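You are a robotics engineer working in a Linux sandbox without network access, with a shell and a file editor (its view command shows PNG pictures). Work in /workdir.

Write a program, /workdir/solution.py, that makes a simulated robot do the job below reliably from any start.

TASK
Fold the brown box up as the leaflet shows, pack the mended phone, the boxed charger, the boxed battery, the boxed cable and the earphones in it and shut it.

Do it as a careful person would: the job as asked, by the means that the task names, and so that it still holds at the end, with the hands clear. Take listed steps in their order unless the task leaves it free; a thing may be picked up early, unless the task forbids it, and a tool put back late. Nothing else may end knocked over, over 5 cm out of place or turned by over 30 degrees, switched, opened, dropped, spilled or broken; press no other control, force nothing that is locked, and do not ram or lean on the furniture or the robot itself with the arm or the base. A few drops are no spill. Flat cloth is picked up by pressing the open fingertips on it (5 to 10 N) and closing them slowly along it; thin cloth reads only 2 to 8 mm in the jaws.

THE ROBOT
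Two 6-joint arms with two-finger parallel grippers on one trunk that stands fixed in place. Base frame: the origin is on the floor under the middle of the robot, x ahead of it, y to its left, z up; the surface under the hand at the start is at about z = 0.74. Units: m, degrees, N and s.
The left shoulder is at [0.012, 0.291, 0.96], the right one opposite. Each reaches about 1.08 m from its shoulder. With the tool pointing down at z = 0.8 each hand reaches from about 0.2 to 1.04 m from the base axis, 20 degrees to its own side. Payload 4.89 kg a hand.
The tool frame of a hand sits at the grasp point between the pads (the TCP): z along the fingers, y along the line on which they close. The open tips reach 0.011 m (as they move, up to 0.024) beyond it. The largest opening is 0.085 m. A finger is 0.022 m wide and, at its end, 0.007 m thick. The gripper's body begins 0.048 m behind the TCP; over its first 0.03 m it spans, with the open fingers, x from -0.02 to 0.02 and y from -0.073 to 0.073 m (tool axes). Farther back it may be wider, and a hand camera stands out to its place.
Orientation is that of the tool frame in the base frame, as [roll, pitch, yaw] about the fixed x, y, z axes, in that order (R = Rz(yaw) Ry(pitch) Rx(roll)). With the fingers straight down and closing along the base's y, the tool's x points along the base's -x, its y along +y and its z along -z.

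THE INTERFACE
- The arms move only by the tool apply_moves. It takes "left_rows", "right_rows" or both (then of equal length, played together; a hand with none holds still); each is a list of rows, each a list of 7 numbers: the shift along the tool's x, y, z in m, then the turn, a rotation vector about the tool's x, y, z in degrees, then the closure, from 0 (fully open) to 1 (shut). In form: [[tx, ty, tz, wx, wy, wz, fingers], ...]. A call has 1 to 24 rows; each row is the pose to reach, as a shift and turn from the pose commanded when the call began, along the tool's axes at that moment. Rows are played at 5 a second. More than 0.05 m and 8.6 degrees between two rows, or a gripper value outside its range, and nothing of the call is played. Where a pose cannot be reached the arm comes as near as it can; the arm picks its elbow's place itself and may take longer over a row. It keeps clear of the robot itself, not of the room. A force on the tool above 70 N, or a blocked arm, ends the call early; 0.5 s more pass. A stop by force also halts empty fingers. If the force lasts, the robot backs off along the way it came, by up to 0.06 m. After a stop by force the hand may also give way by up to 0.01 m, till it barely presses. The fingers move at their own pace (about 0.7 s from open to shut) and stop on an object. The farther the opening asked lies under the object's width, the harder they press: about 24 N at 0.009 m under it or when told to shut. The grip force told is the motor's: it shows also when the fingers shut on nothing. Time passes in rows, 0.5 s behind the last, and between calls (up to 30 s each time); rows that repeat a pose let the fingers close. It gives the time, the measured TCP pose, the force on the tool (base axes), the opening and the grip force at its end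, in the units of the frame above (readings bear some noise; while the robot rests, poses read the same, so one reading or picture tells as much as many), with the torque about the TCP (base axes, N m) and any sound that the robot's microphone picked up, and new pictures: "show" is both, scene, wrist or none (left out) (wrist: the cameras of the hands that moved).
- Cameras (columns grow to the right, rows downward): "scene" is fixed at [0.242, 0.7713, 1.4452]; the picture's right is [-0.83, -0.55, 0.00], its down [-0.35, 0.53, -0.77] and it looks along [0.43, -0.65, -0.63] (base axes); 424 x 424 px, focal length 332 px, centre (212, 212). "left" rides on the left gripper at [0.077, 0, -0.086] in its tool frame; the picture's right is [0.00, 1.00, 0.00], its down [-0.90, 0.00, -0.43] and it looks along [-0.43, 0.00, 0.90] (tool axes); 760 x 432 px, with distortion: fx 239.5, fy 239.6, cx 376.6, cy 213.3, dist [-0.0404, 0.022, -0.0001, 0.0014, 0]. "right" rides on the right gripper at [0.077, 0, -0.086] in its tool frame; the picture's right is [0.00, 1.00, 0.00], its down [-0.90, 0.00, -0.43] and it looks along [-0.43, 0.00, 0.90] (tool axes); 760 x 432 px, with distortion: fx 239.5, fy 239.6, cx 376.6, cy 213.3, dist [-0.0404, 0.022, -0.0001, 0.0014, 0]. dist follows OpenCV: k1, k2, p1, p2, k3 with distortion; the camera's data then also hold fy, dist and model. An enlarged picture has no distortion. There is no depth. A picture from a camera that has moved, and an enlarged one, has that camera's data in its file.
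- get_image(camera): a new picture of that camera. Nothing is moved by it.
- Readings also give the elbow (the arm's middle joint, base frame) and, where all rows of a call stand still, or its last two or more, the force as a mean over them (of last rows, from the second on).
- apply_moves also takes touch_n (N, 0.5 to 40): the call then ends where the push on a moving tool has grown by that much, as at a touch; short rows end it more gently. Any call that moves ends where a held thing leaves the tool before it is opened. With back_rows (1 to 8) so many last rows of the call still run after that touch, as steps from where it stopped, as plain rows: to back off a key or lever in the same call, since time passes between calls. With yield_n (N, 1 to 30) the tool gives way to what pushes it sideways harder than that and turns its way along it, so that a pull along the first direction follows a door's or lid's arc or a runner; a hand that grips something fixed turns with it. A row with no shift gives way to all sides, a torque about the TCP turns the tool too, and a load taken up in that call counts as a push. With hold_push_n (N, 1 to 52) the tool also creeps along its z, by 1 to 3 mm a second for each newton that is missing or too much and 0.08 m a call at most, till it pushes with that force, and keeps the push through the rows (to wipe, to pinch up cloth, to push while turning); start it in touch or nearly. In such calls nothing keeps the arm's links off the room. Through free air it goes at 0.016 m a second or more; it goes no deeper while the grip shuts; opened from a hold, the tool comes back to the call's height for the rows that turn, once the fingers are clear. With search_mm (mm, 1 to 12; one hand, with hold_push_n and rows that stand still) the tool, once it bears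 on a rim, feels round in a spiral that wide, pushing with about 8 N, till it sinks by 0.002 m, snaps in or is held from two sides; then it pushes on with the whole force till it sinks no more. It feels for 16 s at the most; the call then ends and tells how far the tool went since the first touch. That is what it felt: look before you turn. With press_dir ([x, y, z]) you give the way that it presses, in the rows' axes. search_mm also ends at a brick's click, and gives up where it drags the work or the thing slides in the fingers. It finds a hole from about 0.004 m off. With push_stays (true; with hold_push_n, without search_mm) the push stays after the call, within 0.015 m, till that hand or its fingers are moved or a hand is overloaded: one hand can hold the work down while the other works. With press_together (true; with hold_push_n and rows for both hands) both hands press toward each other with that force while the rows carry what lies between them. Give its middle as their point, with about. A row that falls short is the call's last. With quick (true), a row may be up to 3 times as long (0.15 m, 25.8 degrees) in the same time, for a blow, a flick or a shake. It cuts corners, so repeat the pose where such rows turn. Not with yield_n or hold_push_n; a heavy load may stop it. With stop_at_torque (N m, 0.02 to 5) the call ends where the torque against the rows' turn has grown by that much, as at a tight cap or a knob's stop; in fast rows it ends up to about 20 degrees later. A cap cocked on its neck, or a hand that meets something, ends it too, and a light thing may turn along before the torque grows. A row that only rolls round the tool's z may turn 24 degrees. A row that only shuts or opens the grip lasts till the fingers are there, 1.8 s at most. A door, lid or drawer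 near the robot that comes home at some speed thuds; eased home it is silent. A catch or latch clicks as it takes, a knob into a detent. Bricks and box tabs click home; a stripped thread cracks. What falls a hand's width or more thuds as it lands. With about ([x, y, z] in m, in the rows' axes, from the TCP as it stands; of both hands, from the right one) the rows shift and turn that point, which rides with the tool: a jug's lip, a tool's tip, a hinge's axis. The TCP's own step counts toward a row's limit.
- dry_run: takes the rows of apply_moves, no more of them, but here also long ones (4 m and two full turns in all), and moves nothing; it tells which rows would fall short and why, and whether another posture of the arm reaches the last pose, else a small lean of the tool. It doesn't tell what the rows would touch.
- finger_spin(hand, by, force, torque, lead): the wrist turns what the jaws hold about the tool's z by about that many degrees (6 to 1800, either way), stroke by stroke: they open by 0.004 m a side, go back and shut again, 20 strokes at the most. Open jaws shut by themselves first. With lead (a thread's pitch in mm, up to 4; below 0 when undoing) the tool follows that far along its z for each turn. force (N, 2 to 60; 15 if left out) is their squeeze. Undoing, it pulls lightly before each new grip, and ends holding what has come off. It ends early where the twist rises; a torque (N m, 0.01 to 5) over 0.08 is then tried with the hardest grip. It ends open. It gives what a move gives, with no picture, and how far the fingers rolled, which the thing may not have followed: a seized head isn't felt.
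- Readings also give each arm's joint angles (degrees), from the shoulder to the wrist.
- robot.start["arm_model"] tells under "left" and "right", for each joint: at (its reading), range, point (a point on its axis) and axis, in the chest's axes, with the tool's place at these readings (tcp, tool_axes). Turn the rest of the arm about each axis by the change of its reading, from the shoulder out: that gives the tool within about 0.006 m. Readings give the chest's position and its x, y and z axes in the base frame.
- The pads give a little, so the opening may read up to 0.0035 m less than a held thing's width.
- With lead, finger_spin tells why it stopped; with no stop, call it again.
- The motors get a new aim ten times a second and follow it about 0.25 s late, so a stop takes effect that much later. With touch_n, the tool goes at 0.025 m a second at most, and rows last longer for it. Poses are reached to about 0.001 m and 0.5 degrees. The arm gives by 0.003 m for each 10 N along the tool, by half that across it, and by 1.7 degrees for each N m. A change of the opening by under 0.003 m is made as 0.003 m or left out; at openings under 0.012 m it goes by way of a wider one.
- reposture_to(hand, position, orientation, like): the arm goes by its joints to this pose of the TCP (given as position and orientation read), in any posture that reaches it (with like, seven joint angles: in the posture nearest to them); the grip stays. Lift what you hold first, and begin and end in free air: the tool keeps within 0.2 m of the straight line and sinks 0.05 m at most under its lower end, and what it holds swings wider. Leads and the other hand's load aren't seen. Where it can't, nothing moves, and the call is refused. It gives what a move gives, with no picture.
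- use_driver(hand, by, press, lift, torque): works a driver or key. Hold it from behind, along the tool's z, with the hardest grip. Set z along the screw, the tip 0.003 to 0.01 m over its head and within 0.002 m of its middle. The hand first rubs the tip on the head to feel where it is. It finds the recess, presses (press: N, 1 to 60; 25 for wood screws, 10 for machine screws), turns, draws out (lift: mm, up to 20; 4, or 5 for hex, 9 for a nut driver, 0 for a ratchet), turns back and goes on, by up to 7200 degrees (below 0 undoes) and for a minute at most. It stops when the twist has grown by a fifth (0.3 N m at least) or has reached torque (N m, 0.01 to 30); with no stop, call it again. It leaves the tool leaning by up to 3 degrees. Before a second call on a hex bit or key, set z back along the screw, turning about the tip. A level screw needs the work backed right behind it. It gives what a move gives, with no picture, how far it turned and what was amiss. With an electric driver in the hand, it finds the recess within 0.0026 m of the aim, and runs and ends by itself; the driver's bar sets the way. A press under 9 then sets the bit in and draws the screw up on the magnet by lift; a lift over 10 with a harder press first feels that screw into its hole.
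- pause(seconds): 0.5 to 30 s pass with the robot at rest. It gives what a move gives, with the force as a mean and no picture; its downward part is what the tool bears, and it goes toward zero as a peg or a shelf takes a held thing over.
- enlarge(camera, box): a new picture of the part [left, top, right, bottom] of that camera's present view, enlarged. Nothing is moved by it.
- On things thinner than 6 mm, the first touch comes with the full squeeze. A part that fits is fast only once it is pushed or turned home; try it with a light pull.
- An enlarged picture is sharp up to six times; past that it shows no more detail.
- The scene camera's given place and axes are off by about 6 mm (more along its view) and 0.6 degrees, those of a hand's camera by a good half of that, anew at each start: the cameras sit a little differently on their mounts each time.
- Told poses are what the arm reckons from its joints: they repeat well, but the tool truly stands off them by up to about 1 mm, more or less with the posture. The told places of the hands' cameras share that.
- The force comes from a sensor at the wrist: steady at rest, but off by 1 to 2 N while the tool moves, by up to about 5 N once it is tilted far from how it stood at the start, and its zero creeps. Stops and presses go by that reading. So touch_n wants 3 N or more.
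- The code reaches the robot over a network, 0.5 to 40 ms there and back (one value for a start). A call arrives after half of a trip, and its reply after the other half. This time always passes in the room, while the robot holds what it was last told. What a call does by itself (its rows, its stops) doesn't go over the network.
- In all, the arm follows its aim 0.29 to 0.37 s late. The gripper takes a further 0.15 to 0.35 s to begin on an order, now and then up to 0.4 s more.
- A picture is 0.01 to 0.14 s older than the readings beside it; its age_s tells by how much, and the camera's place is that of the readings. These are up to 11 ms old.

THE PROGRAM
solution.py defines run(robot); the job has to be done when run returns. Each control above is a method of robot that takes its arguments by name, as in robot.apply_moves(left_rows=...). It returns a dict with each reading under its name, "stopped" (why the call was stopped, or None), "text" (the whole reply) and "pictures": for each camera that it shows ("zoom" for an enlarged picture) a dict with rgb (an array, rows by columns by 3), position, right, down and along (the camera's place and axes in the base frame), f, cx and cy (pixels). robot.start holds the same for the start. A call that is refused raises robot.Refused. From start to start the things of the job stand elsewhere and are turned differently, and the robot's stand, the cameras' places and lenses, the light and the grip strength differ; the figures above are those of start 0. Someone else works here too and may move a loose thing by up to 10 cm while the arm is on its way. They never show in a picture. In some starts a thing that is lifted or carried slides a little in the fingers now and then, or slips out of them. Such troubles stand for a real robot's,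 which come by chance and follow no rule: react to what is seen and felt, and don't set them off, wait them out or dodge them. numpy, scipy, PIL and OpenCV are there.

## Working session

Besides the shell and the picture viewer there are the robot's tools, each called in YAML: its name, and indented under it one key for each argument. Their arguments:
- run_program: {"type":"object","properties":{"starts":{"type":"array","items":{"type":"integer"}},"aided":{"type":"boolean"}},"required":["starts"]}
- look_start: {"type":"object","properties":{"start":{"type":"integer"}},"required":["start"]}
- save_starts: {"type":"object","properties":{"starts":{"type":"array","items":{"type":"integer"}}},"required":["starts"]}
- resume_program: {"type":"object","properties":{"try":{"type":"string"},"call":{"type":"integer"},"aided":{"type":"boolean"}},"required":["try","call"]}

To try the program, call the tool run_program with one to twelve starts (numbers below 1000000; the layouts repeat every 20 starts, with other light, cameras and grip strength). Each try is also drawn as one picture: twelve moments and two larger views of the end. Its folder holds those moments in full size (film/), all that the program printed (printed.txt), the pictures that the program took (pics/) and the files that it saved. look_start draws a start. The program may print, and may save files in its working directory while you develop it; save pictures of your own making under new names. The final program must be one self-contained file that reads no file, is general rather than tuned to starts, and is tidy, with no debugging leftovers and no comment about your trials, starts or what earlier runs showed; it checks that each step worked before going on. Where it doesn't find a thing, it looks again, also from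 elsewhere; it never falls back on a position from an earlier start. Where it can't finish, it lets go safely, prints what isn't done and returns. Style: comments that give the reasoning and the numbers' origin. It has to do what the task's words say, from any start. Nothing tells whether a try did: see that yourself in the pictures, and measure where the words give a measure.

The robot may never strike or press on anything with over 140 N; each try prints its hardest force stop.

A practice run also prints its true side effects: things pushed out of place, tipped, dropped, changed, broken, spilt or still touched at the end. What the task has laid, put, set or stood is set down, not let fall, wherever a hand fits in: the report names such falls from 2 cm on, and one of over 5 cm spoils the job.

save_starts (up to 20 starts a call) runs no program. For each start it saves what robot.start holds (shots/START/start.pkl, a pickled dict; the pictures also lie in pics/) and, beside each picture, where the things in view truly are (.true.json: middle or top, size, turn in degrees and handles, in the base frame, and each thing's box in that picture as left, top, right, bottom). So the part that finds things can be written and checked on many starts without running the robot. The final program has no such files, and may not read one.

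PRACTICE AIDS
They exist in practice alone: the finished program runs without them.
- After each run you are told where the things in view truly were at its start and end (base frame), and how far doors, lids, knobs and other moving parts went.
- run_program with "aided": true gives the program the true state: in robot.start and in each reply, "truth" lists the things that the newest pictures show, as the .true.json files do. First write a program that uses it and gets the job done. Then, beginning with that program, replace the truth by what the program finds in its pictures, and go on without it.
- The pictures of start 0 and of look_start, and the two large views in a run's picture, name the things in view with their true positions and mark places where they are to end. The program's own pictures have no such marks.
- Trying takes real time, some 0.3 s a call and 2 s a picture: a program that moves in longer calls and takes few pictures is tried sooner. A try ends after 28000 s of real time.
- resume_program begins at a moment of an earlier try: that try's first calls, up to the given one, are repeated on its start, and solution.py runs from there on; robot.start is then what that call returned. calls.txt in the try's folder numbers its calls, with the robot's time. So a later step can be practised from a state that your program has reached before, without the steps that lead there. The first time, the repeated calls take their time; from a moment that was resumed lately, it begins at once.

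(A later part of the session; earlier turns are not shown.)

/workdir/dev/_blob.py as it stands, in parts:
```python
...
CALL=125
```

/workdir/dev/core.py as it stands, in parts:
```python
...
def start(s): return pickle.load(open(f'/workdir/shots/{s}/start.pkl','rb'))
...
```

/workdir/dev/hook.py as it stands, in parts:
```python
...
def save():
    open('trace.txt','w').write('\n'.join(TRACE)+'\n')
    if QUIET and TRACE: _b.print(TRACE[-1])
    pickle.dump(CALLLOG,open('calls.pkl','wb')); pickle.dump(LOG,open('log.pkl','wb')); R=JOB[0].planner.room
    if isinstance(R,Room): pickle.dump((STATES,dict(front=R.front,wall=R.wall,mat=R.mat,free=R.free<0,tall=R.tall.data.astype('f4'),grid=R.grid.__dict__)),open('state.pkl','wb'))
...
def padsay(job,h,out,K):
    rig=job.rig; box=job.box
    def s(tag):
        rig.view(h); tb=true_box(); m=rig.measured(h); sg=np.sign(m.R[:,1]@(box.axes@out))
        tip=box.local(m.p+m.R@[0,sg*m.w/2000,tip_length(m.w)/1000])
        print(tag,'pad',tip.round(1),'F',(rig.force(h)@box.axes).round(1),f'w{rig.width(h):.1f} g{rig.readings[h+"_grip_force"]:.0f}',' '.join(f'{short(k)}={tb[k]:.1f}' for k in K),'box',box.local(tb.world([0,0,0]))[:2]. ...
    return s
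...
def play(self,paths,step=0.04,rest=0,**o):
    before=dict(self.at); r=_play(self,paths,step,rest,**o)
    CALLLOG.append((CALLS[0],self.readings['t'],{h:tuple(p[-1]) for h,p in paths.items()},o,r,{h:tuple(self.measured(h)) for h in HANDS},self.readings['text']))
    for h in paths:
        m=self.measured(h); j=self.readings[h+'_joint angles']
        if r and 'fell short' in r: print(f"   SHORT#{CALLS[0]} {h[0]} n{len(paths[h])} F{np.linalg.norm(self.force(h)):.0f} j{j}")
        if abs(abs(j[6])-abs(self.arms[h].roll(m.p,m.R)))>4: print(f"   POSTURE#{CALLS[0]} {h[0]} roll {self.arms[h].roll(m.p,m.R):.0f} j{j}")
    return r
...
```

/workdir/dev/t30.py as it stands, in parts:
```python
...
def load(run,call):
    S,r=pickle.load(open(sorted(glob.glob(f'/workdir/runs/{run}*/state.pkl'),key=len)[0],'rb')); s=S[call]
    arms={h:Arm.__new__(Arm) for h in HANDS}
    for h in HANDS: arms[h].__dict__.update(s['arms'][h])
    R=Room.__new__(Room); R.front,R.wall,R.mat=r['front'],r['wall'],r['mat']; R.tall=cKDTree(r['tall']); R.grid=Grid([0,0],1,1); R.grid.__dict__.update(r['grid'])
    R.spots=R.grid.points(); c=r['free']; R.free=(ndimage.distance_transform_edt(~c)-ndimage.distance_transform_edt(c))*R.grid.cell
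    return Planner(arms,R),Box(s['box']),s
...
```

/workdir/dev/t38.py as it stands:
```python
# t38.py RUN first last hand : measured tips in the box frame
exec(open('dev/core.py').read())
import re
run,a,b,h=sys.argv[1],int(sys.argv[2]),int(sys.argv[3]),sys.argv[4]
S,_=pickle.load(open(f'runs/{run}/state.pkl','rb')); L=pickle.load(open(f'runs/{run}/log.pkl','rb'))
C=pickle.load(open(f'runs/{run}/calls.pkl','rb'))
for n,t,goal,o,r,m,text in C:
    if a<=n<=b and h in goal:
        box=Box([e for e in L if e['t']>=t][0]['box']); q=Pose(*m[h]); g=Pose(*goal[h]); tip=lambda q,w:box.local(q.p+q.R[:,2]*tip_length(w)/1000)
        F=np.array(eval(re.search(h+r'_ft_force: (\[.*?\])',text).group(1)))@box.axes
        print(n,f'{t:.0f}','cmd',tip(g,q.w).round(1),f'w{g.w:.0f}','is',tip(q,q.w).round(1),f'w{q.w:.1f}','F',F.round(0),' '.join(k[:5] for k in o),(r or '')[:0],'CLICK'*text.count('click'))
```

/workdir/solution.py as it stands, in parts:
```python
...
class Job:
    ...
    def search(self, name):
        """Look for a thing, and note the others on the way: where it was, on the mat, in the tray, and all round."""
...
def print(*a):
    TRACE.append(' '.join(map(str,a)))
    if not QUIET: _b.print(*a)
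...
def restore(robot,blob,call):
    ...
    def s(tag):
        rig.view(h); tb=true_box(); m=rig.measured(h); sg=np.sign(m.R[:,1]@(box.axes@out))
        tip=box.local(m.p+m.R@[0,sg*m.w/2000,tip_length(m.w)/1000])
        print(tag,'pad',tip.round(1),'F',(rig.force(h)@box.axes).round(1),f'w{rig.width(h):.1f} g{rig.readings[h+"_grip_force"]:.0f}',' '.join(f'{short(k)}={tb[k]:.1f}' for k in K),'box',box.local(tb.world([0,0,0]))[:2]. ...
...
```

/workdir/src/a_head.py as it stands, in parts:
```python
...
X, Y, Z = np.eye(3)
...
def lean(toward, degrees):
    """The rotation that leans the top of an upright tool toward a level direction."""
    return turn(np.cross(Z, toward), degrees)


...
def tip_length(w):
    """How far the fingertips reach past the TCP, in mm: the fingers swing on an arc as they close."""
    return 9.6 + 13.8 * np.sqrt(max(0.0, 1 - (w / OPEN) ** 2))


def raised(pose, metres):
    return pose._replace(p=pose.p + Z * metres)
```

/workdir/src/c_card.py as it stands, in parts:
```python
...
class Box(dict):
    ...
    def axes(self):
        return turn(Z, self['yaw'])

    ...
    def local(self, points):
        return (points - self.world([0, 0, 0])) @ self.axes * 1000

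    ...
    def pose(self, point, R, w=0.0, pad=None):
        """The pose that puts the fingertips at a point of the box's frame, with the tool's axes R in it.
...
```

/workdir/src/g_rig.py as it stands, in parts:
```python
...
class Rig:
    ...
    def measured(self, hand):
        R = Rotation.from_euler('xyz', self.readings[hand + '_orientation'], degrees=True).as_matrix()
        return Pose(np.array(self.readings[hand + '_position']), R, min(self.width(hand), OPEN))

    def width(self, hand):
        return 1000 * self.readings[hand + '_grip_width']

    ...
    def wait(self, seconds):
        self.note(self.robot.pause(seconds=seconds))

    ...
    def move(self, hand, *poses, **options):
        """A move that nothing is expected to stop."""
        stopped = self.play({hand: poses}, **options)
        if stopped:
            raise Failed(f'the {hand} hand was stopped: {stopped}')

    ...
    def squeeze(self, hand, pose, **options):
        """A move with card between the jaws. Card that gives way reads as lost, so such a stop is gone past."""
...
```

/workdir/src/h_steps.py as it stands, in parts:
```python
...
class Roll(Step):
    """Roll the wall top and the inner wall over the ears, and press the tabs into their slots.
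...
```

```bash
cd /workdir && for s in 2:149:right 3:185:right 7:157:right 9:146:right 14:148:right 17:154:left 1:184:left; do IFS=: read a b d <<< "$s"; [ $a = 2 ] && d=left;  echo "== start $a"; python3 dev/t38.py 077_start$a $((b+7)) $((b+22)) $d | grep -E "w9 |CLICK" | cut -c1-110; done; grep -H "inner wall by" runs/077_start*/trace.txt | cut -c1-70 | grep -v start5
```

```text
== start 2
157 419 cmd [-76.6  -0.   10.6] w9 is [-80.6   0.2  16.3] w15.1 F [-19.   4.  17.]   
158 421 cmd [-82.2   0.    8.7] w9 is [-79.3   0.2  14.6] w12.0 F [ 5.  2. 12.]   
159 424 cmd [-81.8  -0.    8.3] w9 is [-79.    0.2   7.6] w9.9 F [ 1. -0. -1.]   CLICKCLICK
160 425 cmd [-81.8   0.    8.3] w9 is [-79.8   0.2   7.3] w10.9 F [ 8. -1.  0.]   
161 427 cmd [-81.7  -0.    8.2] w9 is [-79.7   0.3   7.2] w9.9 F [5. 0. 0.]   
== start 3
== start 7
== start 9
163 428 cmd [-75.6  -0.   10.8] w9 is [-78.8  -0.5  16.4] w20.3 F [-19.  -4.  22.]   
164 431 cmd [-81.9  -0.    9.6] w9 is [-80.9  -0.3  15.2] w14.8 F [-7. -1. 20.]   
165 433 cmd [-82.1  -0.    8.7] w9 is [-79.8  -0.5  13.3] w12.3 F [-1. -3. 15.]   CLICKCLICK
166 435 cmd [-81.9   0.    8.3] w9 is [-79.3   0.2  10.7] w10.8 F [ 2. -1.  8.]   
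167 436 cmd [-81.7  -0.    8.2] w9 is [-79.5   0.1   9.3] w10.1 F [4. 1. 6.]   
== start 14
168 441 cmd [-75.9  -0.   10.7] w9 is [-80.5   0.   15.3] w16.4 F [-15.  -1.  17.]   
169 444 cmd [-82.3  -0.    9. ] w9 is [-80.   -0.2  13.1] w13.2 F [ 4. -2. 12.]   
170 446 cmd [-82.   -0.    8.4] w9 is [-79.4  -0.   11.9] w11.2 F [ 7. -0.  8.]   CLICKCLICK
== start 17
174 460 cmd [-75.5  -0.   10.7] w9 is [-78.8  -0.1  14.7] w16.9 F [-12.   5.  14.]   
175 462 cmd [-82.3   0.    9. ] w9 is [-78.6  -0.5  12.8] w12.7 F [ 9. -1.  8.]   
176 464 cmd [-81.9   0.    8.4] w9 is [-78.2  -0.3  11.8] w11.2 F [10. -2.  7.]   CLICKCLICK
== start 1
193 510 cmd [-75.  -20.   10.8] w9 is [-81.3 -21.   18.8] w19.2 F [-20.  -0.  17.]   
194 512 cmd [-82.5 -20.    9.5] w9 is [-83.2 -21.2  17.8] w13.4 F [-3.  1. 19.]   
195 514 cmd [-82.  -20.    8.5] w9 is [-82.1 -21.3  13.3] w11.2 F [-0.  0. 11.]   CLICKCLICK
196 516 cmd [-81.7 -20.    8.4] w9 is [-80.9 -20.    8.3] w18.9 F [ 1. -0.  0.]   
197 517 cmd [-81.7 -20.    8.2] w9 is [-81.3 -19.9   8.3] w9.6 F [-1. -0.  0.]   
runs/077_start1/trace.txt:468 #175 inner wall by left score 27 v2 skew
runs/077_start1/trace.txt:486 #184 inner wall by left score 15 v3 skew
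runs/077_start1/trace.txt:534 #207 inner wall by left score -1 v0 skew
runs/077_start11/trace.txt:445 #167 inner wall by left score 30 v0 ske
runs/077_start14/trace.txt:392 #148 inner wall by right score 30 v0 sk
runs/077_start17/trace.txt:403 #154 inner wall by left score 30 v0 ske
runs/077_start18/trace.txt:448 #167 inner wall by right score 38 v0 sk
runs/077_start2/trace.txt:400 #149 inner wall by left score 38 v0 skew
runs/077_start2/trace.txt:453 #185 inner wall by right score 28 v2 ske
runs/077_start3/trace.txt:404 #157 inner wall by right score 33 v0 ske
runs/077_start7/trace.txt:483 #167 inner wall by left score 32 v1 skew
runs/077_start9/trace.txt:385 #146 inner wall by right score 30 v0 ske
```

```bash
cd /workdir && cat dev/mk.sh && cat > dev/res2.py <<'E'
# usage: res2.py RUN:CALL[,RUN:CALL...] runfile...  -> solution.py restoring the state in mid-step (picked by the time of the resume)
import sys,pickle,zlib,base64,subprocess,re
blobs={}
for spec in sys.argv[1].split(','):
    run,call=spec.split(':'); call=int(call); d=f'/workdir/runs/{run}/'
    S,r=pickle.load(open(d+'state.pkl','rb')); C=pickle.load(open(d+'calls.pkl','rb')); L=pickle.load(open(d+'log.pkl','rb'))
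    m=max(k for k in S if k<=call); s=dict(S[m]); s['at']=dict(s['at'])
    t=[float(re.search(r'(\d+\.\d+)',l.split(None,1)[1]).group(1)) for l in open(d+'calls.txt') if l.split() and l.split()[0].rstrip('.:')==str(call)][0]
    for n,tt,goal,o,stop,meas,text in C:
        if m<n<=call:
            for h in goal: s['at'][h]=(*meas[h][:2],goal[h][2]) if stop or o.get('hold_push_n') else goal[h]
    if m<call:
        nxt=[e for e in L if e['t']>t][0]['box']; s['box']={**s['box'],**{k:nxt[k] for k in ('x','y','yaw')}}
    line=[l for l in open(d+'trace.txt') if f'#{m} ' in l][0]; g=re.search(r'by (\w+) score \S+ v(\d+)',line)
    blobs[t]=(base64.b85encode(zlib.compress(pickle.dumps((s,r)),9)),call,g.group(1) if g else None,int(g.group(2)) if g else None)
    print(spec,t,line.strip())
open('/workdir/dev/_blob.py','w').write(f'''BLOBS={blobs!r}
def restored(robot):
    blob,call,hand,v=BLOBS[min(BLOBS,key=lambda t:abs(t-robot.start['t']))]
    return restore(robot,blob,call),hand,v
''')
subprocess.run(['/workdir/dev/mk.sh','dev/_blob.py',*sys.argv[2:]])
E
sed -n 150,158p runs/077_start5/calls.txt | cut -c1-150; sed -n 1,69p src/a_head.py
```

```text
#!/bin/sh
cd /workdir; cat src/[a-y]_*.py dev/hook.py "$@" > solution.py; python3 -m py_compile solution.py
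150 417.3 s apply_moves
151 422.8 s apply_moves
152 425.8 s apply_moves
153 427.3 s apply_moves
154 429.9 s apply_moves
155 431.6 s apply_moves
156 434.1 s apply_moves
157 435.8 s apply_moves
158 438.1 s apply_moves
"""Fold the brown box as its leaflet shows, pack the five things in it and shut it.

Lengths in the robot's base frame are in metres. Lengths on the box are in millimetres, in the box's
own frame: u from the front wall to the back wall, v to the left, z up, origin under the middle of the
base. Angles are in degrees; a crease reads 0 when flat and 90 when folded square.
"""
import itertools
from collections import defaultdict, namedtuple

import cv2
import numpy as np
from scipy import ndimage
from scipy.spatial import cKDTree
from scipy.spatial.transform import Rotation

X, Y, Z = np.eye(3)
HANDS = ('left', 'right')
OTHER = {'left': 'right', 'right': 'left'}
TABLE = 0.74                        # height of the bench top, from the robot's description
OPEN = 85.0                         # widest opening of the jaws, mm
CAMERA = np.array([0.077, 0, -0.086])   # a hand camera's place, and its right, down and along, in the tool's frame
CAMERA_AXES = np.array([[0, 1, 0], [-0.903, 0, -0.43], [-0.43, 0, 0.903]]).T

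Pose = namedtuple('Pose', 'p R w')  # TCP position, tool axes as columns, opening in mm


class Failed(Exception):
    """A step that could not be done."""


def unit(v):
    return v / np.linalg.norm(v, axis=-1, keepdims=True)


def turn(axis, degrees):
    return cv2.Rodrigues(unit(np.asarray(axis, float)) * np.radians(degrees))[0]


def heading(degrees):
    return np.array([np.cos(np.radians(degrees)), np.sin(np.radians(degrees)), 0.0])


def lean(toward, degrees):
    """The rotation that leans the top of an upright tool toward a level direction."""
    return turn(np.cross(Z, toward), degrees)


def upright(jaws):
    """The tool's axes with the fingers straight down, closing along a level direction."""
    return np.array([np.cross(Z, jaws), jaws, -Z]).T


def wrap(degrees):
    return (degrees + 180) % 360 - 180


def angle_between(a, b):
    return np.degrees(np.arccos(np.clip((np.trace(a.T @ b) - 1) / 2, -1, 1)))


def tip_length(w):
    """How far the fingertips reach past the TCP, in mm: the fingers swing on an arc as they close."""
    return 9.6 + 13.8 * np.sqrt(max(0.0, 1 - (w / OPEN) ** 2))


def raised(pose, metres):
    return pose._replace(p=pose.p + Z * metres)
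```

```bash
cd /workdir && cat > dev/e17.py <<'E'
def run(robot):
    global QUIET; QUIET=False
    job,hand,vi=restored(robot); rig=job.rig; box=job.box; step=Roll(); variant=step.variants[vi]; v,R=variant
    s=padsay(job,hand,X,step.creases)
    def pad():
        m=rig.measured(hand); sg=np.sign(m.R[:,1]@box.axes@X)
        return box.local(m.p+m.R@[0,sg*m.w/2000,tip_length(m.w)/1000])
    try:
        s('begin')
        for k in range(12):
            w=rig.width(hand)
            if w<12.5: break
            to=max(w-6,9); slope=np.clip(1.2*(to-10),0,12)
            rig.squeeze(hand,box.pose([to-84-35*np.tan(np.radians(slope)),v,min(pad()[2],20)],lean(X,slope)@R,to,pad=X),step=0.002,rest=3)
            s(f'to {to:.0f} sl {slope:.0f}')
        for n in (12,20,30,40):
            if rig.sounds.count('click')>=2: break
            rig.play({hand:[rig.at[hand]]},rest=8,hold_push_n=n,press_dir=[float(a) for a in -Z@rig.at[hand].R])
            s(f'push {n}')
        rig.squeeze(hand,box.pose([-78,v,12],R,30),rest=3); s('open')
        rig.move(hand,raised(rig.at[hand],0.06)); rig.wait(5); s('away')
    finally: save()
E
python3 dev/res2.py 077_start5:155,077_start18:174,077_start11:186 dev/e17.py; grep -n "^186 \|^174 " runs/077_start1[18]/calls.txt
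```

```text
077_start5:155 431.6 407 #147 inner wall by right score 33 v0 skew 0.00 pin (58, 40) 38
077_start18:174 465.8 448 #167 inner wall by right score 38 v0 skew 0.00 pin (58, 40) 25
077_start11:186 500.8 445 #167 inner wall by left score 30 v0 skew 0.00 pin (35, -40) 25
runs/077_start11/calls.txt:174:174 468.8 s apply_moves
runs/077_start11/calls.txt:186:186 500.8 s apply_moves
runs/077_start18/calls.txt:174:174 465.8 s apply_moves
runs/077_start18/calls.txt:186:186 485.4 s apply_moves
```

resume_program:
  try: "077_start5"
  call: 155
  aided: true

```text
start 5: the program ran to its end; ended at 472 s after 38 calls; force stops 0; side effects: parcel is still touched; picture: runs/078_start5/film.png
truly, at the start (base frame, m): brown box middle [0.616, -0.017, 0.741], turned -66.0 degrees; mended phone middle [0.558, -0.322, 0.754], turned -109.0 degrees; brown box inside top [0.618, -0.017, 0.743], turned -66.0 degrees; boxed charger middle [0.651, -0.332, 0.758], turned -116.0 degrees; boxed battery middle [0.612, -0.429, 0.754], turned -107.0 degrees; boxed cable middle [0.735, -0.365, 0.755], turned -110.0 degrees; earphones middle [0.696, -0.462, 0.755], turned -118.0 degrees; brown box left side middle [0.562, 0.105, 0.741], turned to 0.0 degrees (shut 90.0, open 0.0); brown box front wall middle [0.521, -0.059, 0.741], turned to -0.0 degrees (shut 90.0, open 0.0); brown box left front ear middle [0.465, 0.062, 0.741], turned to -0.0 degrees (shut 90.0, open 0.0); brown box wall top middle [0.497, -0.07, 0.741], turned to -0.0 degrees (shut 90.0, open 0.0); brown box inner wall middle [0.474, -0.08, 0.741], turned to -0.0 degrees (shut 90.0, open 0.0); brown box back wall middle [0.712, 0.025, 0.741], turned to -0.0 degrees (shut 90.0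, open 0.0); brown box left back ear middle [0.657, 0.147, 0.741], turned to 0.0 degrees (shut 90.0, open 0.0); brown box right side middle [0.671, -0.14, 0.741], turned to 0.0 degrees (shut 90.0, open 0.0); brown box right front ear middle [0.573, -0.183, 0.741], turned to -0.0 degrees (shut 90.0, open 0.0)
truly, at the end (base frame, m): brown box middle [0.624, -0.019, 0.741], turned -67.0 degrees; mended phone middle [0.558, -0.322, 0.754], turned -109.0 degrees; brown box inside top [0.626, -0.018, 0.743], turned -67.0 degrees; boxed charger middle [0.651, -0.332, 0.758], turned -116.0 degrees; boxed battery middle [0.612, -0.429, 0.754], turned -107.0 degrees; boxed cable middle [0.735, -0.365, 0.755], turned -110.0 degrees; earphones middle [0.696, -0.462, 0.755], turned -118.0 degrees; brown box inner wall middle [0.543, -0.052, 0.794], turned to 41.6 degrees (shut 90.0, open 0.0); brown box left back ear middle [0.665, 0.092, 0.764], turned to 86.0 degrees (shut 90.0, open 0.0); brown box back wall middle [0.72, 0.022, 0.741], turned to 0.1 degrees (shut 90.0, open 0.0); brown box wall top middle [0.525, -0.06, 0.781], turned to 57.1 degrees (shut 90.0, open 0.0); brown box front wall middle [0.536, -0.055, 0.759], turned to 52.4 degrees (shut 90.0, open 0.0); brown box left side middle [0.581, 0.085, 0.764], turned to 89.1 degrees (shut 90.0, open 0.0); brown box right front ear middle [0.582, -0.126, 0.765], turned to 86.3 degrees (shut 90.0, open 0.0); brown box left front ear middle [0.518, 0.028, 0.764], turned to 86.6 degrees (shut 90.0, open 0.0); brown box right back ear middle [0.732, -0.067, 0.764], turned to 84.3 degrees (shut 90.0, open 0.0)
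truly, parts that move: brown box left side turns from 90 (shut) to 0 (open) degrees: 0 at the start, 0 to 159.7 on the way, 89.1 at the end; brown box front wall turns from 90 (shut) to 0 (open) degrees: -0 at the start, -0 to 90.7 on the way, 52.4 at the end; brown box left front ear turns from 90 (shut) to 0 (open) degrees: -0 at the start, -74.8 to 143.8 on the way, 86.6 at the end; brown box wall top turns from 90 (shut) to 0 (open) degrees: -0 at the start, -0 to 98.4 on the way, 57.1 at the end; brown box inner wall turns from 90 (shut) to 0 (open) degrees: -0 at the start, -0 to 72.6 on the way, 41.6 at the end; brown box back wall turns from 90 (shut) to 0 (open) degrees: -0 at the start, -0 to 1.2 on the way, 0.1 at the end; brown box left back ear turns from 90 (shut) to 0 (open) degrees: 0 at the start, -74.8 to 146.8 on the way, 86 at the end; brown box right side turns from 90 (shut) to 0 (open) degrees: 0 at the start, 0 to 159.1 on the way, 88 at the end
begin pad [-53.8  -0.2  11.8] F [0.2 0.1 7.4] w36.0 g3 fw=90.5 wt=97.9 iw=50.1 box [-1.5 -0.5] -0.1
to 30 sl 12 pad [-58.6  -0.5  11.8] F [3.6 1.  2.2] w31.6 g3 fw=90.4 wt=97.9 iw=55.8 box [-1.5 -0.5] -0.1
to 26 sl 12 pad [-60.7  -0.4  12.5] F [ 4.8 -0.1  3.5] w29.6 g8 fw=90.0 wt=97.4 iw=58.8 box [-1.5 -0.5] -0.1
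to 24 sl 12 pad [-61.9  -0.5  12.3] F [ 6.4 -0.2  0.5] w29.3 g11 fw=88.9 wt=96.5 iw=61.5 box [-1.7 -0.6] 0.2
to 23 sl 12 pad [-62.1  -0.5  12.3] F [ 5.6 -0.2  0.6] w29.3 g11 fw=88.8 wt=96.5 iw=61.6 box [-1.7 -0.6] 0.2
to 23 sl 12 pad [-62.4  -0.5  12.3] F [ 5.  -0.4  0.9] w29.3 g11 fw=88.7 wt=96.5 iw=61.7 box [-1.7 -0.6] 0.2
to 23 sl 12 pad [-62.8  -0.4  12.3] F [ 4.5 -0.4  1.1] w29.3 g11 fw=88.6 wt=96.5 iw=61.9 box [-2.  -0.5] 0.1
to 23 sl 12 pad [-62.9  -0.4  12.3] F [ 4.3 -0.2  1. ] w29.3 g10 fw=88.6 wt=96.3 iw=62.2 box [-2.  -0.5] 0.1
to 23 sl 12 pad [-62.9  -0.4  12.3] F [ 3.8 -0.3  1.4] w29.3 g11 fw=88.6 wt=96.0 iw=62.5 box [-2.2 -0.4] 0.0
to 23 sl 12 pad [-63.   -0.3  12.3] F [ 4.1 -0.3  1.4] w29.3 g11 fw=88.6 wt=95.8 iw=62.8 box [-2.2 -0.4] 0.0
to 23 sl 12 pad [-63.4  -0.4  12.3] F [ 3.5 -0.1  1.4] w28.7 g11 fw=88.6 wt=95.6 iw=63.1 box [-2.2 -0.4] 0.0
to 23 sl 12 pad [-63.4  -0.4  12.3] F [3.3 0.3 3.7] w28.7 g12 fw=88.6 wt=95.4 iw=63.5 box [-2.2 -0.4] 0.0
to 23 sl 12 pad [-63.4  -0.4  12.4] F [3.1 0.3 3.9] w28.7 g12 fw=88.6 wt=95.1 iw=63.8 box [-2.2 -0.4] 0.0
push 12 pad [-63.3  -0.4  12.4] F [ 1.   0.1 11.2] w28.4 g11 fw=89.1 wt=93.4 iw=65.6 box [-2.2 -0.4] 0.0
push 20 pad [-63.2  -0.4  12.4] F [ 1.4 -2.  20.2] w28.1 g10 fw=89.7 wt=91.5 iw=67.5 box [-2.2 -0.4] 0.0
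push 30 pad [-60.5  -0.2   8.3] F [-2.8 -2.3 30. ] w31.3 g19 fw=90.6 wt=88.3 iw=71.0 box [-2.2 -0.4] 0.0
push 40 pad [-60.1   0.    3.4] F [-4.2 -0.9 40.1] w31.3 g18 fw=90.7 wt=87.7 iw=71.5 box [-2.2 -0.4] 0.0
open pad [-63.1  -0.2   6.7] F [10.   1.2 -3.8] w31.9 g4 fw=88.5 wt=89.1 iw=72.6 box [-2.5 -0.3] 0.0
away pad [-66.3  -0.7  66.6] F [ 0.2  0.3 -0.2] w29.9 g0 fw=52.4 wt=57.1 iw=41.6 box [-2.4 -0.1] -0.1
```

resume_program:
  try: "077_start18"
  call: 174
  aided: true

```text
start 18: the program ran to its end; ended at 503 s after 38 calls; force stops 0; side effects: parcel is still touched; picture: runs/079_start18/film.png
truly, at the start (base frame, m): brown box middle [0.635, -0.011, 0.741], turned -79.0 degrees; mended phone middle [0.791, -0.365, 0.754], turned 104.0 degrees; brown box inside top [0.636, -0.011, 0.743], turned -79.0 degrees; boxed charger middle [0.707, -0.406, 0.758], turned 97.0 degrees; boxed battery middle [0.687, -0.303, 0.754], turned 106.0 degrees; boxed cable middle [0.618, -0.423, 0.755], turned 103.0 degrees; earphones middle [0.599, -0.32, 0.755], turned 95.0 degrees; brown box left front ear middle [0.504, 0.1, 0.741], turned to -0.0 degrees (shut 90.0, open 0.0); brown box left side middle [0.609, 0.121, 0.741], turned to 0.0 degrees (shut 90.0, open 0.0); brown box front wall middle [0.532, -0.031, 0.741], turned to -0.0 degrees (shut 90.0, open 0.0); brown box wall top middle [0.507, -0.036, 0.741], turned to -0.0 degrees (shut 90.0, open 0.0); brown box inner wall middle [0.482, -0.04, 0.741], turned to -0.0 degrees (shut 90.0, open 0.0); small black mat middle [0.692, -0.353, 0.743], turned 101.0 degrees; brown box left back ear middle [0.711, 0.14, 0.741], turned to 0.0 degrees (shut 90.0, open 0.0); brown box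 back wall middle [0.737, 0.009, 0.741], turned to -0.0 degrees (shut 90.0, open 0.0); brown box right front ear middle [0.555, -0.163, 0.741], turned to -0.0 degrees (shut 90.0, open 0.0)
truly, at the end (base frame, m): brown box middle [0.701, -0.05, 0.741], turned -81.0 degrees; mended phone middle [0.791, -0.365, 0.754], turned 104.0 degrees; brown box inside top [0.703, -0.05, 0.743], turned -81.0 degrees; boxed charger middle [0.707, -0.406, 0.758], turned 97.0 degrees; boxed battery middle [0.687, -0.303, 0.754], turned 106.0 degrees; boxed cable middle [0.618, -0.423, 0.755], turned 103.0 degrees; earphones middle [0.599, -0.32, 0.755], turned 95.0 degrees; brown box inner wall middle [0.616, -0.064, 0.791], turned to 52.3 degrees (shut 90.0, open 0.0); brown box left back ear middle [0.766, 0.049, 0.764], turned to 84.9 degrees (shut 90.0, open 0.0); brown box wall top middle [0.595, -0.068, 0.781], turned to 56.8 degrees (shut 90.0, open 0.0); brown box back wall middle [0.804, -0.033, 0.742], turned to 0.1 degrees (shut 90.0, open 0.0); brown box front wall middle [0.607, -0.066, 0.759], turned to 52.4 degrees (shut 90.0, open 0.0); brown box left side middle [0.683, 0.06, 0.764], turned to 88.9 degrees (shut 90.0, open 0.0); brown box right front ear middle [0.636, -0.145, 0.765], turned to 86.4 degrees (shut 90.0, open 0.0); brown box left front ear middle [0.609, 0.019, 0.765], turned to 86.6 degrees (shut 90.0, open 0.0); brown box right back ear middle [0.795, -0.122, 0.764], turned to 83.5 degrees (shut 90.0, open 0.0)
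truly, parts that move: brown box left front ear turns from 90 (shut) to 0 (open) degrees: -0 at the start, -74.6 to 146.9 on the way, 86.6 at the end; brown box left side turns from 90 (shut) to 0 (open) degrees: 0 at the start, 0 to 159.7 on the way, 88.9 at the end; brown box front wall turns from 90 (shut) to 0 (open) degrees: -0 at the start, -0 to 90.6 on the way, 52.4 at the end; brown box wall top turns from 90 (shut) to 0 (open) degrees: -0 at the start, -0 to 98.4 on the way, 56.8 at the end; brown box inner wall turns from 90 (shut) to 0 (open) degrees: -0 at the start, -0 to 90.1 on the way, 52.3 at the end; brown box left back ear turns from 90 (shut) to 0 (open) degrees: 0 at the start, -74.6 to 144.5 on the way, 84.9 at the end; brown box back wall turns from 90 (shut) to 0 (open) degrees: -0 at the start, -0 to 0.3 on the way, 0.1 at the end; brown box right front ear turns from 90 (shut) to 0 (open) degrees: -0 at the start, -74.4 to 146.4 on the way, 86.4 at the end
begin pad [-54.   -0.5  13.7] F [-0.8  0.   7.4] w35.3 g3 fw=90.5 wt=98.2 iw=48.6 box [-0.4  0.9] -0.1
to 29 sl 12 pad [-59.3  -0.8  14.5] F [ 2.9  1.6 -0.4] w30.2 g4 fw=90.2 wt=97.8 iw=55.5 box [-0.6  0.9] -0.1
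to 24 sl 12 pad [-62.6  -0.9  15. ] F [ 5.  -0.3  0. ] w28.1 g9 fw=88.9 wt=96.9 iw=60.8 box [-0.8  0.9] -0.1
to 22 sl 12 pad [-63.5  -0.6  15.4] F [ 6.8 -0.8 -0.7] w27.4 g15 fw=88.6 wt=96.3 iw=62.2 box [-1.  1.] -0.3
to 21 sl 12 pad [-63.7  -0.6  15.9] F [ 7.6  2.  -2.4] w27.4 g14 fw=88.6 wt=95.9 iw=62.7 box [-1.2  1. ] -0.3
to 21 sl 12 pad [-64.1  -0.9  15.9] F [ 6.9  1.4 -2.1] w27.4 g13 fw=88.6 wt=95.5 iw=63.2 box [-1.4  1. ] -0.1
to 21 sl 12 pad [-64.5  -0.6  16.3] F [ 5.3 -0.2 -2.1] w26.6 g14 fw=88.6 wt=95.2 iw=63.7 box [-1.8  1.1] -0.1
to 21 sl 12 pad [-65.9  -0.8  16.4] F [ 4.1 -1.7 -2. ] w25.9 g14 fw=88.6 wt=90.6 iw=70.4 box [-2.   1.1] -0.3
to 20 sl 12 pad [-66.2  -0.6  16.4] F [ 3.6 -1.4 -1.9] w25.6 g14 fw=88.6 wt=90.0 iw=71.3 box [-2.   1.1] -0.3
to 20 sl 12 pad [-66.7  -0.7  16. ] F [ 2.7  0.5 -1.5] w25.2 g12 fw=88.5 wt=88.7 iw=73.2 box [-2.2  1. ] -0.4
to 19 sl 11 pad [-67.8  -0.4  16.2] F [ 2.2  0.3 -0.3] w24.1 g13 fw=88.6 wt=84.7 iw=79.1 box [-2.2  1. ] -0.4
to 18 sl 10 pad [-68.3  -0.5  16.7] F [2.1 0.9 0. ] w23.0 g11 fw=88.5 wt=84.6 iw=79.5 box [-2.2  1. ] -0.4
to 17 sl 8 pad [-69.1  -0.6  17.6] F [ 0.6 -0.1  0.8] w21.2 g12 fw=88.5 wt=82.0 iw=83.5 box [-2.2  1. ] -0.4
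push 12 pad [-68.8  -0.6  17.6] F [ 0.4 -0.6 11.7] w20.9 g11 fw=89.5 wt=79.7 iw=85.9 box [-2.2  1. ] -0.4
push 20 pad [-68.2  -0.3  15.5] F [-2.1 -1.4 18.9] w20.9 g11 fw=90.5 wt=77.1 iw=88.5 box [-2.2  1. ] -0.4
push 30 pad [-66.1   0.2   8.7] F [-2.4 -2.  27.4] w23.8 g17 fw=90.6 wt=76.7 iw=89.1 box [-2.2  1. ] -0.4
push 40 pad [-65.5   0.3   3.4] F [-7.9 -2.7 38.7] w23.8 g16 fw=90.6 wt=76.0 iw=90.1 box [-2.2  1. ] -0.4
open pad [-66.2  -1.    4.9] F [ 2.5  1.5 -2.2] w31.0 g1 fw=88.5 wt=77.9 iw=88.3 box [-2.3  0.9] -0.4
away pad [-67.1  -1.4  65.2] F [-0.2  0.2 -1.1] w29.9 g0 fw=52.4 wt=56.8 iw=52.3 box [-2.3  1.2] -0.6
```

resume_program:
  try: "077_start11"
  call: 186
  aided: true

```text
start 11: the program ran to its end; ended at 541 s after 39 calls; force stops 0; side effects: parcel is still touched; picture: runs/080_start11/film.png
truly, at the start (base frame, m): brown box middle [0.656, -0.038, 0.741], turned -106.0 degrees; mended phone middle [0.697, -0.319, 0.754], turned -171.0 degrees; brown box inside top [0.658, -0.039, 0.743], turned -106.0 degrees; boxed charger middle [0.731, -0.406, 0.758], turned -178.0 degrees; boxed battery middle [0.626, -0.416, 0.754], turned -169.0 degrees; boxed cable middle [0.74, -0.496, 0.755], turned -172.0 degrees; earphones middle [0.635, -0.506, 0.755], turned 180.0 degrees; small black mat middle [0.677, -0.416, 0.743], turned -174.0 degrees; brown box wall top middle [0.531, -0.002, 0.741], turned to -0.0 degrees (shut 90.0, open 0.0); brown box front wall middle [0.556, -0.009, 0.741], turned to -0.0 degrees (shut 90.0, open 0.0); brown box inner wall middle [0.507, 0.005, 0.741], turned to 0.0 degrees (shut 90.0, open 0.0); brown box left front ear middle [0.591, 0.12, 0.741], turned to -0.0 degrees (shut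 90.0, open 0.0); brown box left side middle [0.693, 0.091, 0.741], turned to 0.0 degrees (shut 90.0, open 0.0); brown box right front ear middle [0.517, -0.138, 0.741], turned to -0.0 degrees (shut 90.0, open 0.0); brown box right side middle [0.619, -0.167, 0.741], turned to 0.0 degrees (shut 90.0, open 0.0); brown box back wall middle [0.757, -0.067, 0.741], turned to -0.0 degrees (shut 90.0, open 0.0)
truly, at the end (base frame, m): brown box middle [0.666, -0.037, 0.741], turned -106.0 degrees; mended phone middle [0.697, -0.319, 0.754], turned -171.0 degrees; brown box inside top [0.668, -0.037, 0.743], turned -106.0 degrees; boxed charger middle [0.731, -0.406, 0.758], turned -178.0 degrees; boxed battery middle [0.626, -0.416, 0.754], turned -169.0 degrees; earphones middle [0.635, -0.506, 0.755], turned 180.0 degrees; brown box inner wall middle [0.583, -0.012, 0.794], turned to 43.3 degrees (shut 90.0, open 0.0); brown box right back ear middle [0.72, -0.142, 0.764], turned to 84.3 degrees (shut 90.0, open 0.0); brown box wall top middle [0.563, -0.007, 0.781], turned to 57.0 degrees (shut 90.0, open 0.0); brown box front wall middle [0.575, -0.01, 0.759], turned to 52.4 degrees (shut 90.0, open 0.0); brown box back wall middle [0.766, -0.066, 0.742], turned to 0.0 degrees (shut 90.0, open 0.0); brown box right side middle [0.635, -0.144, 0.764], turned to 88.8 degrees (shut 90.0, open 0.0); brown box left front ear middle [0.613, 0.066, 0.765], turned to 86.3 degrees (shut 90.0, open 0.0); brown box right front ear middle [0.566, -0.095, 0.765], turned to 86.4 degrees (shut 90.0, open 0.0); brown box left back ear middle [0.768, 0.024, 0.764], turned to 84.6 degrees (shut 90.0, open 0.0); brown box left side middle [0.698, 0.071, 0.764], turned to 88.7 degrees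 (shut 90.0, open 0.0)
truly, parts that move: brown box wall top turns from 90 (shut) to 0 (open) degrees: -0 at the start, -0 to 98.3 on the way, 57 at the end; brown box front wall turns from 90 (shut) to 0 (open) degrees: -0 at the start, -0 to 90.7 on the way, 52.4 at the end; brown box inner wall turns from 90 (shut) to 0 (open) degrees: 0 at the start, 0 to 78.2 on the way, 43.3 at the end; brown box left front ear turns from 90 (shut) to 0 (open) degrees: -0 at the start, -74 to 145.3 on the way, 86.3 at the end; brown box left side turns from 90 (shut) to 0 (open) degrees: 0 at the start, 0 to 159.4 on the way, 88.7 at the end; brown box right front ear turns from 90 (shut) to 0 (open) degrees: -0 at the start, -74 to 144.7 on the way, 86.4 at the end; brown box right side turns from 90 (shut) to 0 (open) degrees: 0 at the start, 0 to 159.5 on the way, 88.8 at the end; brown box back wall turns from 90 (shut) to 0 (open) degrees: -0 at the start, -0 to 0.1 on the way, 0 at the end
begin pad [-54.1   0.6  10.3] F [2.7 1.1 3.6] w35.6 g1 fw=90.5 wt=97.6 iw=53.5 box [-0.6 -1.5] -0.2
to 30 sl 12 pad [-58.2   0.4  10.4] F [6.  1.3 2.1] w32.0 g4 fw=90.1 wt=97.6 iw=58.3 box [-0.6 -1.5] -0.2
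to 26 sl 12 pad [-59.9   0.5  10.6] F [8.4 1.  1.9] w31.2 g10 fw=88.6 wt=96.5 iw=61.9 box [-0.6 -1.5] -0.2
to 25 sl 12 pad [-60.1   0.5  10.7] F [8.9 0.8 1.6] w30.8 g12 fw=88.6 wt=96.2 iw=62.3 box [-0.6 -1.5] -0.2
to 25 sl 12 pad [-60.2   0.5  10.7] F [8.7 1.  2.2] w30.8 g12 fw=88.6 wt=95.9 iw=62.7 box [-0.6 -1.5] -0.2
to 25 sl 12 pad [-60.5   0.5  10.8] F [9.3 0.9 1.6] w30.4 g12 fw=88.6 wt=95.6 iw=63.2 box [-0.6 -1.5] -0.2
to 24 sl 12 pad [-60.6   0.4  10.8] F [9.  0.7 1.8] w30.4 g11 fw=88.6 wt=95.2 iw=63.7 box [-0.8 -1.6] -0.3
to 24 sl 12 pad [-60.7   0.4  10.8] F [8.6 1.1 1.8] w30.4 g11 fw=88.6 wt=94.9 iw=64.1 box [-1.  -1.7] -0.1
to 24 sl 12 pad [-60.8   0.3  11. ] F [8.1 0.7 1.9] w30.4 g11 fw=88.6 wt=94.6 iw=64.6 box [-1.  -1.7] -0.1
to 24 sl 12 pad [-60.9   0.2  11. ] F [8.2 0.9 2. ] w30.4 g10 fw=88.6 wt=94.3 iw=65.0 box [-1.  -1.5] 0.0
to 24 sl 12 pad [-61.2   0.2  10.9] F [7.9 0.7 2.1] w30.0 g10 fw=88.6 wt=94.0 iw=65.4 box [-1.  -1.5] 0.0
to 24 sl 12 pad [-61.5   0.3  11.1] F [8.7 0.9 2. ] w29.6 g12 fw=88.6 wt=93.2 iw=66.6 box [-1.  -1.5] 0.0
to 24 sl 12 pad [-61.6   0.3  11.1] F [8.5 0.9 2.2] w29.6 g11 fw=88.6 wt=92.8 iw=67.1 box [-1.  -1.5] 0.0
push 12 pad [-61.7   0.2  11.1] F [ 5.5  1.8 11. ] w29.6 g11 fw=88.6 wt=92.5 iw=67.6 box [-1.  -1.5] 0.0
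push 20 pad [-61.6   0.2  11.1] F [ 1.8  2.9 20.5] w29.6 g10 fw=88.7 wt=92.2 iw=68.0 box [-1.  -1.5] 0.0
push 30 pad [-59.2  -0.2   4.1] F [ 2.3  0.2 28. ] w31.2 g16 fw=90.6 wt=86.4 iw=73.7 box [-1.  -1.5] 0.0
push 40 pad [-57.7  -0.4   3.5] F [-2.6  4.3 41.8] w32.4 g18 fw=90.7 wt=86.5 iw=73.4 box [-1.  -1.5] 0.0
   stop 532.4 stopped in row 4 (left hand): the held thing left the tool; the comman
open pad [-62.4  -0.1  12.2] F [4.6 1.7 0.3] w31.2 g2 fw=88.3 wt=84.8 iw=75.8 box [-1.1 -1.3] 0.1
away pad [-63.3   0.3  72.2] F [1.1 0.5 0.3] w30.4 g0 fw=52.4 wt=57.0 iw=43.3 box [-0.8 -1.3] 0.0
```

```bash
cd /workdir && cat > dev/e17.py <<'E'
def run(robot):
    global QUIET; QUIET=False
    job,hand,vi=restored(robot); rig=job.rig; box=job.box; step=Roll(); variant=step.variants[vi]; v,R=variant
    s=padsay(job,hand,X,step.creases)
    def pad():
        m=rig.measured(hand); sg=np.sign(m.R[:,1]@box.axes@X)
        return box.local(m.p+m.R@[0,sg*m.w/2000,tip_length(m.w)/1000])
    try:
        s('begin')
        for k in range(10):
            w=rig.width(hand)
            if w<11 or 'click' in rig.sounds: break
            slope=np.clip(1.5*(w-12),0,12); z=pad()[2]+(0.7 if w>14 else 0)
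            rig.squeeze(hand,box.pose([w-85.5-35*np.tan(np.radians(slope)),v,min(z,20)],lean(X,slope)@R,w,pad=X)._replace(w=0.0),step=0.002,rest=3)
            s(f'sl {slope:.0f}')
        for n in (12,20,30,40):
            if rig.sounds.count('click')>=2: break
            rig.play({hand:[rig.at[hand]]},rest=8,hold_push_n=n,press_dir=[float(a) for a in -Z@rig.at[hand].R])
            s(f'push {n}')
        rig.squeeze(hand,box.pose([-78,v,12],R,30),rest=3); s('open')
        rig.move(hand,raised(rig.at[hand],0.06)); rig.wait(5); s('away')
    finally: save()
E
python3 dev/res2.py 077_start5:155,077_start18:174,077_start11:186 dev/e17.py
```

```text
077_start5:155 431.6 407 #147 inner wall by right score 33 v0 skew 0.00 pin (58, 40) 38
077_start18:174 465.8 448 #167 inner wall by right score 38 v0 skew 0.00 pin (58, 40) 25
077_start11:186 500.8 445 #167 inner wall by left score 30 v0 skew 0.00 pin (35, -40) 25
```

resume_program:
  try: "077_start5"
  call: 155
  aided: true

```text
start 5: the program ran to its end; ended at 460 s after 22 calls; force stops 0; side effects: parcel is still touched; picture: runs/081_start5/film.png
truly, at the start (base frame, m): brown box middle [0.616, -0.017, 0.741], turned -66.0 degrees; mended phone middle [0.558, -0.322, 0.754], turned -109.0 degrees; brown box inside top [0.618, -0.017, 0.743], turned -66.0 degrees; boxed charger middle [0.651, -0.332, 0.758], turned -116.0 degrees; boxed battery middle [0.612, -0.429, 0.754], turned -107.0 degrees; boxed cable middle [0.735, -0.365, 0.755], turned -110.0 degrees; earphones middle [0.696, -0.462, 0.755], turned -118.0 degrees; brown box left side middle [0.562, 0.105, 0.741], turned to 0.0 degrees (shut 90.0, open 0.0); brown box front wall middle [0.521, -0.059, 0.741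], turned to -0.0 degrees (shut 90.0, open 0.0); brown box left front ear middle [0.465, 0.062, 0.741], turned to -0.0 degrees (shut 90.0, open 0.0); brown box wall top middle [0.497, -0.07, 0.741], turned to -0.0 degrees (shut 90.0, open 0.0); brown box inner wall middle [0.474, -0.08, 0.741], turned to -0.0 degrees (shut 90.0, open 0.0); brown box back wall middle [0.712, 0.025, 0.741], turned to -0.0 degrees (shut 90.0, open 0.0); brown box left back ear middle [0.657, 0.147, 0.741], turned to 0.0 degrees (shut 90.0, open 0.0); brown box right side middle [0.671, -0.14, 0.741], turned to 0.0 degrees (shut 90.0, open 0.0); brown box right front ear middle [0.573, -0.183, 0.741], turned to -0.0 degrees (shut 90.0, open 0.0)
truly, at the end (base frame, m): brown box middle [0.625, -0.019, 0.741], turned -67.0 degrees; mended phone middle [0.558, -0.322, 0.754], turned -109.0 degrees; brown box inside top [0.627, -0.018, 0.743], turned -67.0 degrees; boxed charger middle [0.651, -0.332, 0.758], turned -116.0 degrees; boxed battery middle [0.612, -0.429, 0.754], turned -107.0 degrees; brown box wall top middle [0.553, -0.049, 0.787], turned to 79.3 degrees (shut 90.0, open 0.0); brown box left back ear middle [0.665, 0.092, 0.764], turned to 86.1 degrees (shut 90.0, open 0.0); brown box back wall middle [0.721, 0.022, 0.741], turned to 0.0 degrees (shut 90.0, open 0.0); brown box inner wall middle [0.556, -0.048, 0.766], turned to 99.6 degrees (shut 90.0, open 0.0); brown box front wall middle [0.55, -0.05, 0.764], turned to 89.5 degrees (shut 90.0, open 0.0); brown box left side middle [0.582, 0.084, 0.764], turned to 90.0 degrees (shut 90.0, open 0.0); brown box left front ear middle [0.521, 0.027, 0.764], turned to 89.6 degrees (shut 90.0, open 0.0); brown box right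 back ear middle [0.733, -0.067, 0.764], turned to 84.3 degrees (shut 90.0, open 0.0); brown box lid middle [0.812, 0.061, 0.742], turned to -0.0 degrees (shut 90.0, open 0.0); brown box right side middle [0.669, -0.121, 0.764], turned to 89.7 degrees (shut 90.0, open 0.0); brown box left lid wing middle [0.766, 0.176, 0.742], turned to 0.0 degrees (shut 90.0, open 0.0)
truly, parts that move: brown box left side turns from 90 (shut) to 0 (open) degrees: 0 at the start, 0 to 90.2 on the way, 90 at the end; brown box front wall turns from 90 (shut) to 0 (open) degrees: -0 at the start, -0 to 90.6 on the way, 89.5 at the end; brown box left front ear turns from 90 (shut) to 0 (open) degrees: -0 at the start, -0 to 90.1 on the way, 89.6 at the end; brown box wall top turns from 90 (shut) to 0 (open) degrees: -0 at the start, -0 to 97.9 on the way, 79.3 at the end; brown box inner wall turns from 90 (shut) to 0 (open) degrees: -0 at the start, -0 to 109.9 on the way, 99.6 at the end; brown box back wall turns from 90 (shut) to 0 (open) degrees: -0 at the start, -0 to -0 on the way, 0 at the end; brown box left back ear turns from 90 (shut) to 0 (open) degrees: 0 at the start, 0 to 86.1 on the way, 86.1 at the end; brown box right side turns from 90 (shut) to 0 (open) degrees: 0 at the start, 0 to 90.2 on the way, 89.7 at the end
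begin pad [-53.8  -0.2  11.8] F [0.2 0.1 7.4] w36.0 g3 fw=90.5 wt=97.9 iw=50.1 box [-1.3 -0.4] 0.0
sl 12 pad [-60.1  -0.6  13. ] F [-1.8 -1.3  3.2] w29.3 g17 fw=90.6 wt=96.8 iw=58.7 box [-1.3 -0.4] 0.0
sl 12 pad [-63.6  -0.4  14.1] F [2.4 0.1 2.5] w26.1 g19 fw=90.5 wt=83.6 iw=77.8 box [-1.3 -0.4] 0.0
sl 12 pad [-68.8  -0.4  15.1] F [-1.8 -0.7  3.9] w20.9 g17 fw=90.6 wt=72.5 iw=96.6 box [-1.3 -0.4] 0.0
sl 12 pad [-75.4  -0.5  16. ] F [-2.1 -1.4  3.7] w14.5 g21 fw=90.5 wt=70.2 iw=109.9 box [-1.3 -0.4] 0.0
sl 4 pad [-74.9  -0.5  16.8] F [-2.6 -1.7  1.9] w10.4 g21 fw=90.5 wt=70.1 iw=109.9 box [-1.3 -0.4] 0.0
push 12 pad [-75.   -0.5  16.9] F [-2.8 -0.5 11. ] w9.9 g20 fw=90.6 wt=70.1 iw=109.9 box [-1.3 -0.4] 0.0
push 20 pad [-74.8  -0.5  16.7] F [-5.4 -1.  20.3] w10.4 g20 fw=90.6 wt=72.3 iw=107.9 box [-1.3 -0.4] 0.0
   heard 451.6 click, click
push 30 pad [-74.7  -0.5  15.6] F [-9.2 -1.1 29.5] w10.4 g21 fw=90.6 wt=79.4 iw=101.1 box [-1.3 -0.4] 0.0
open pad [-64.7  -0.2   8.7] F [0.7 0.3 0.3] w29.9 g0 fw=89.5 wt=79.3 iw=99.6 box [-1.3 -0.4] 0.0
away pad [-64.6  -0.2  67.9] F [0.3 0.1 0. ] w29.9 g0 fw=89.5 wt=79.3 iw=99.6 box [-1.3 -0.4] 0.0
```

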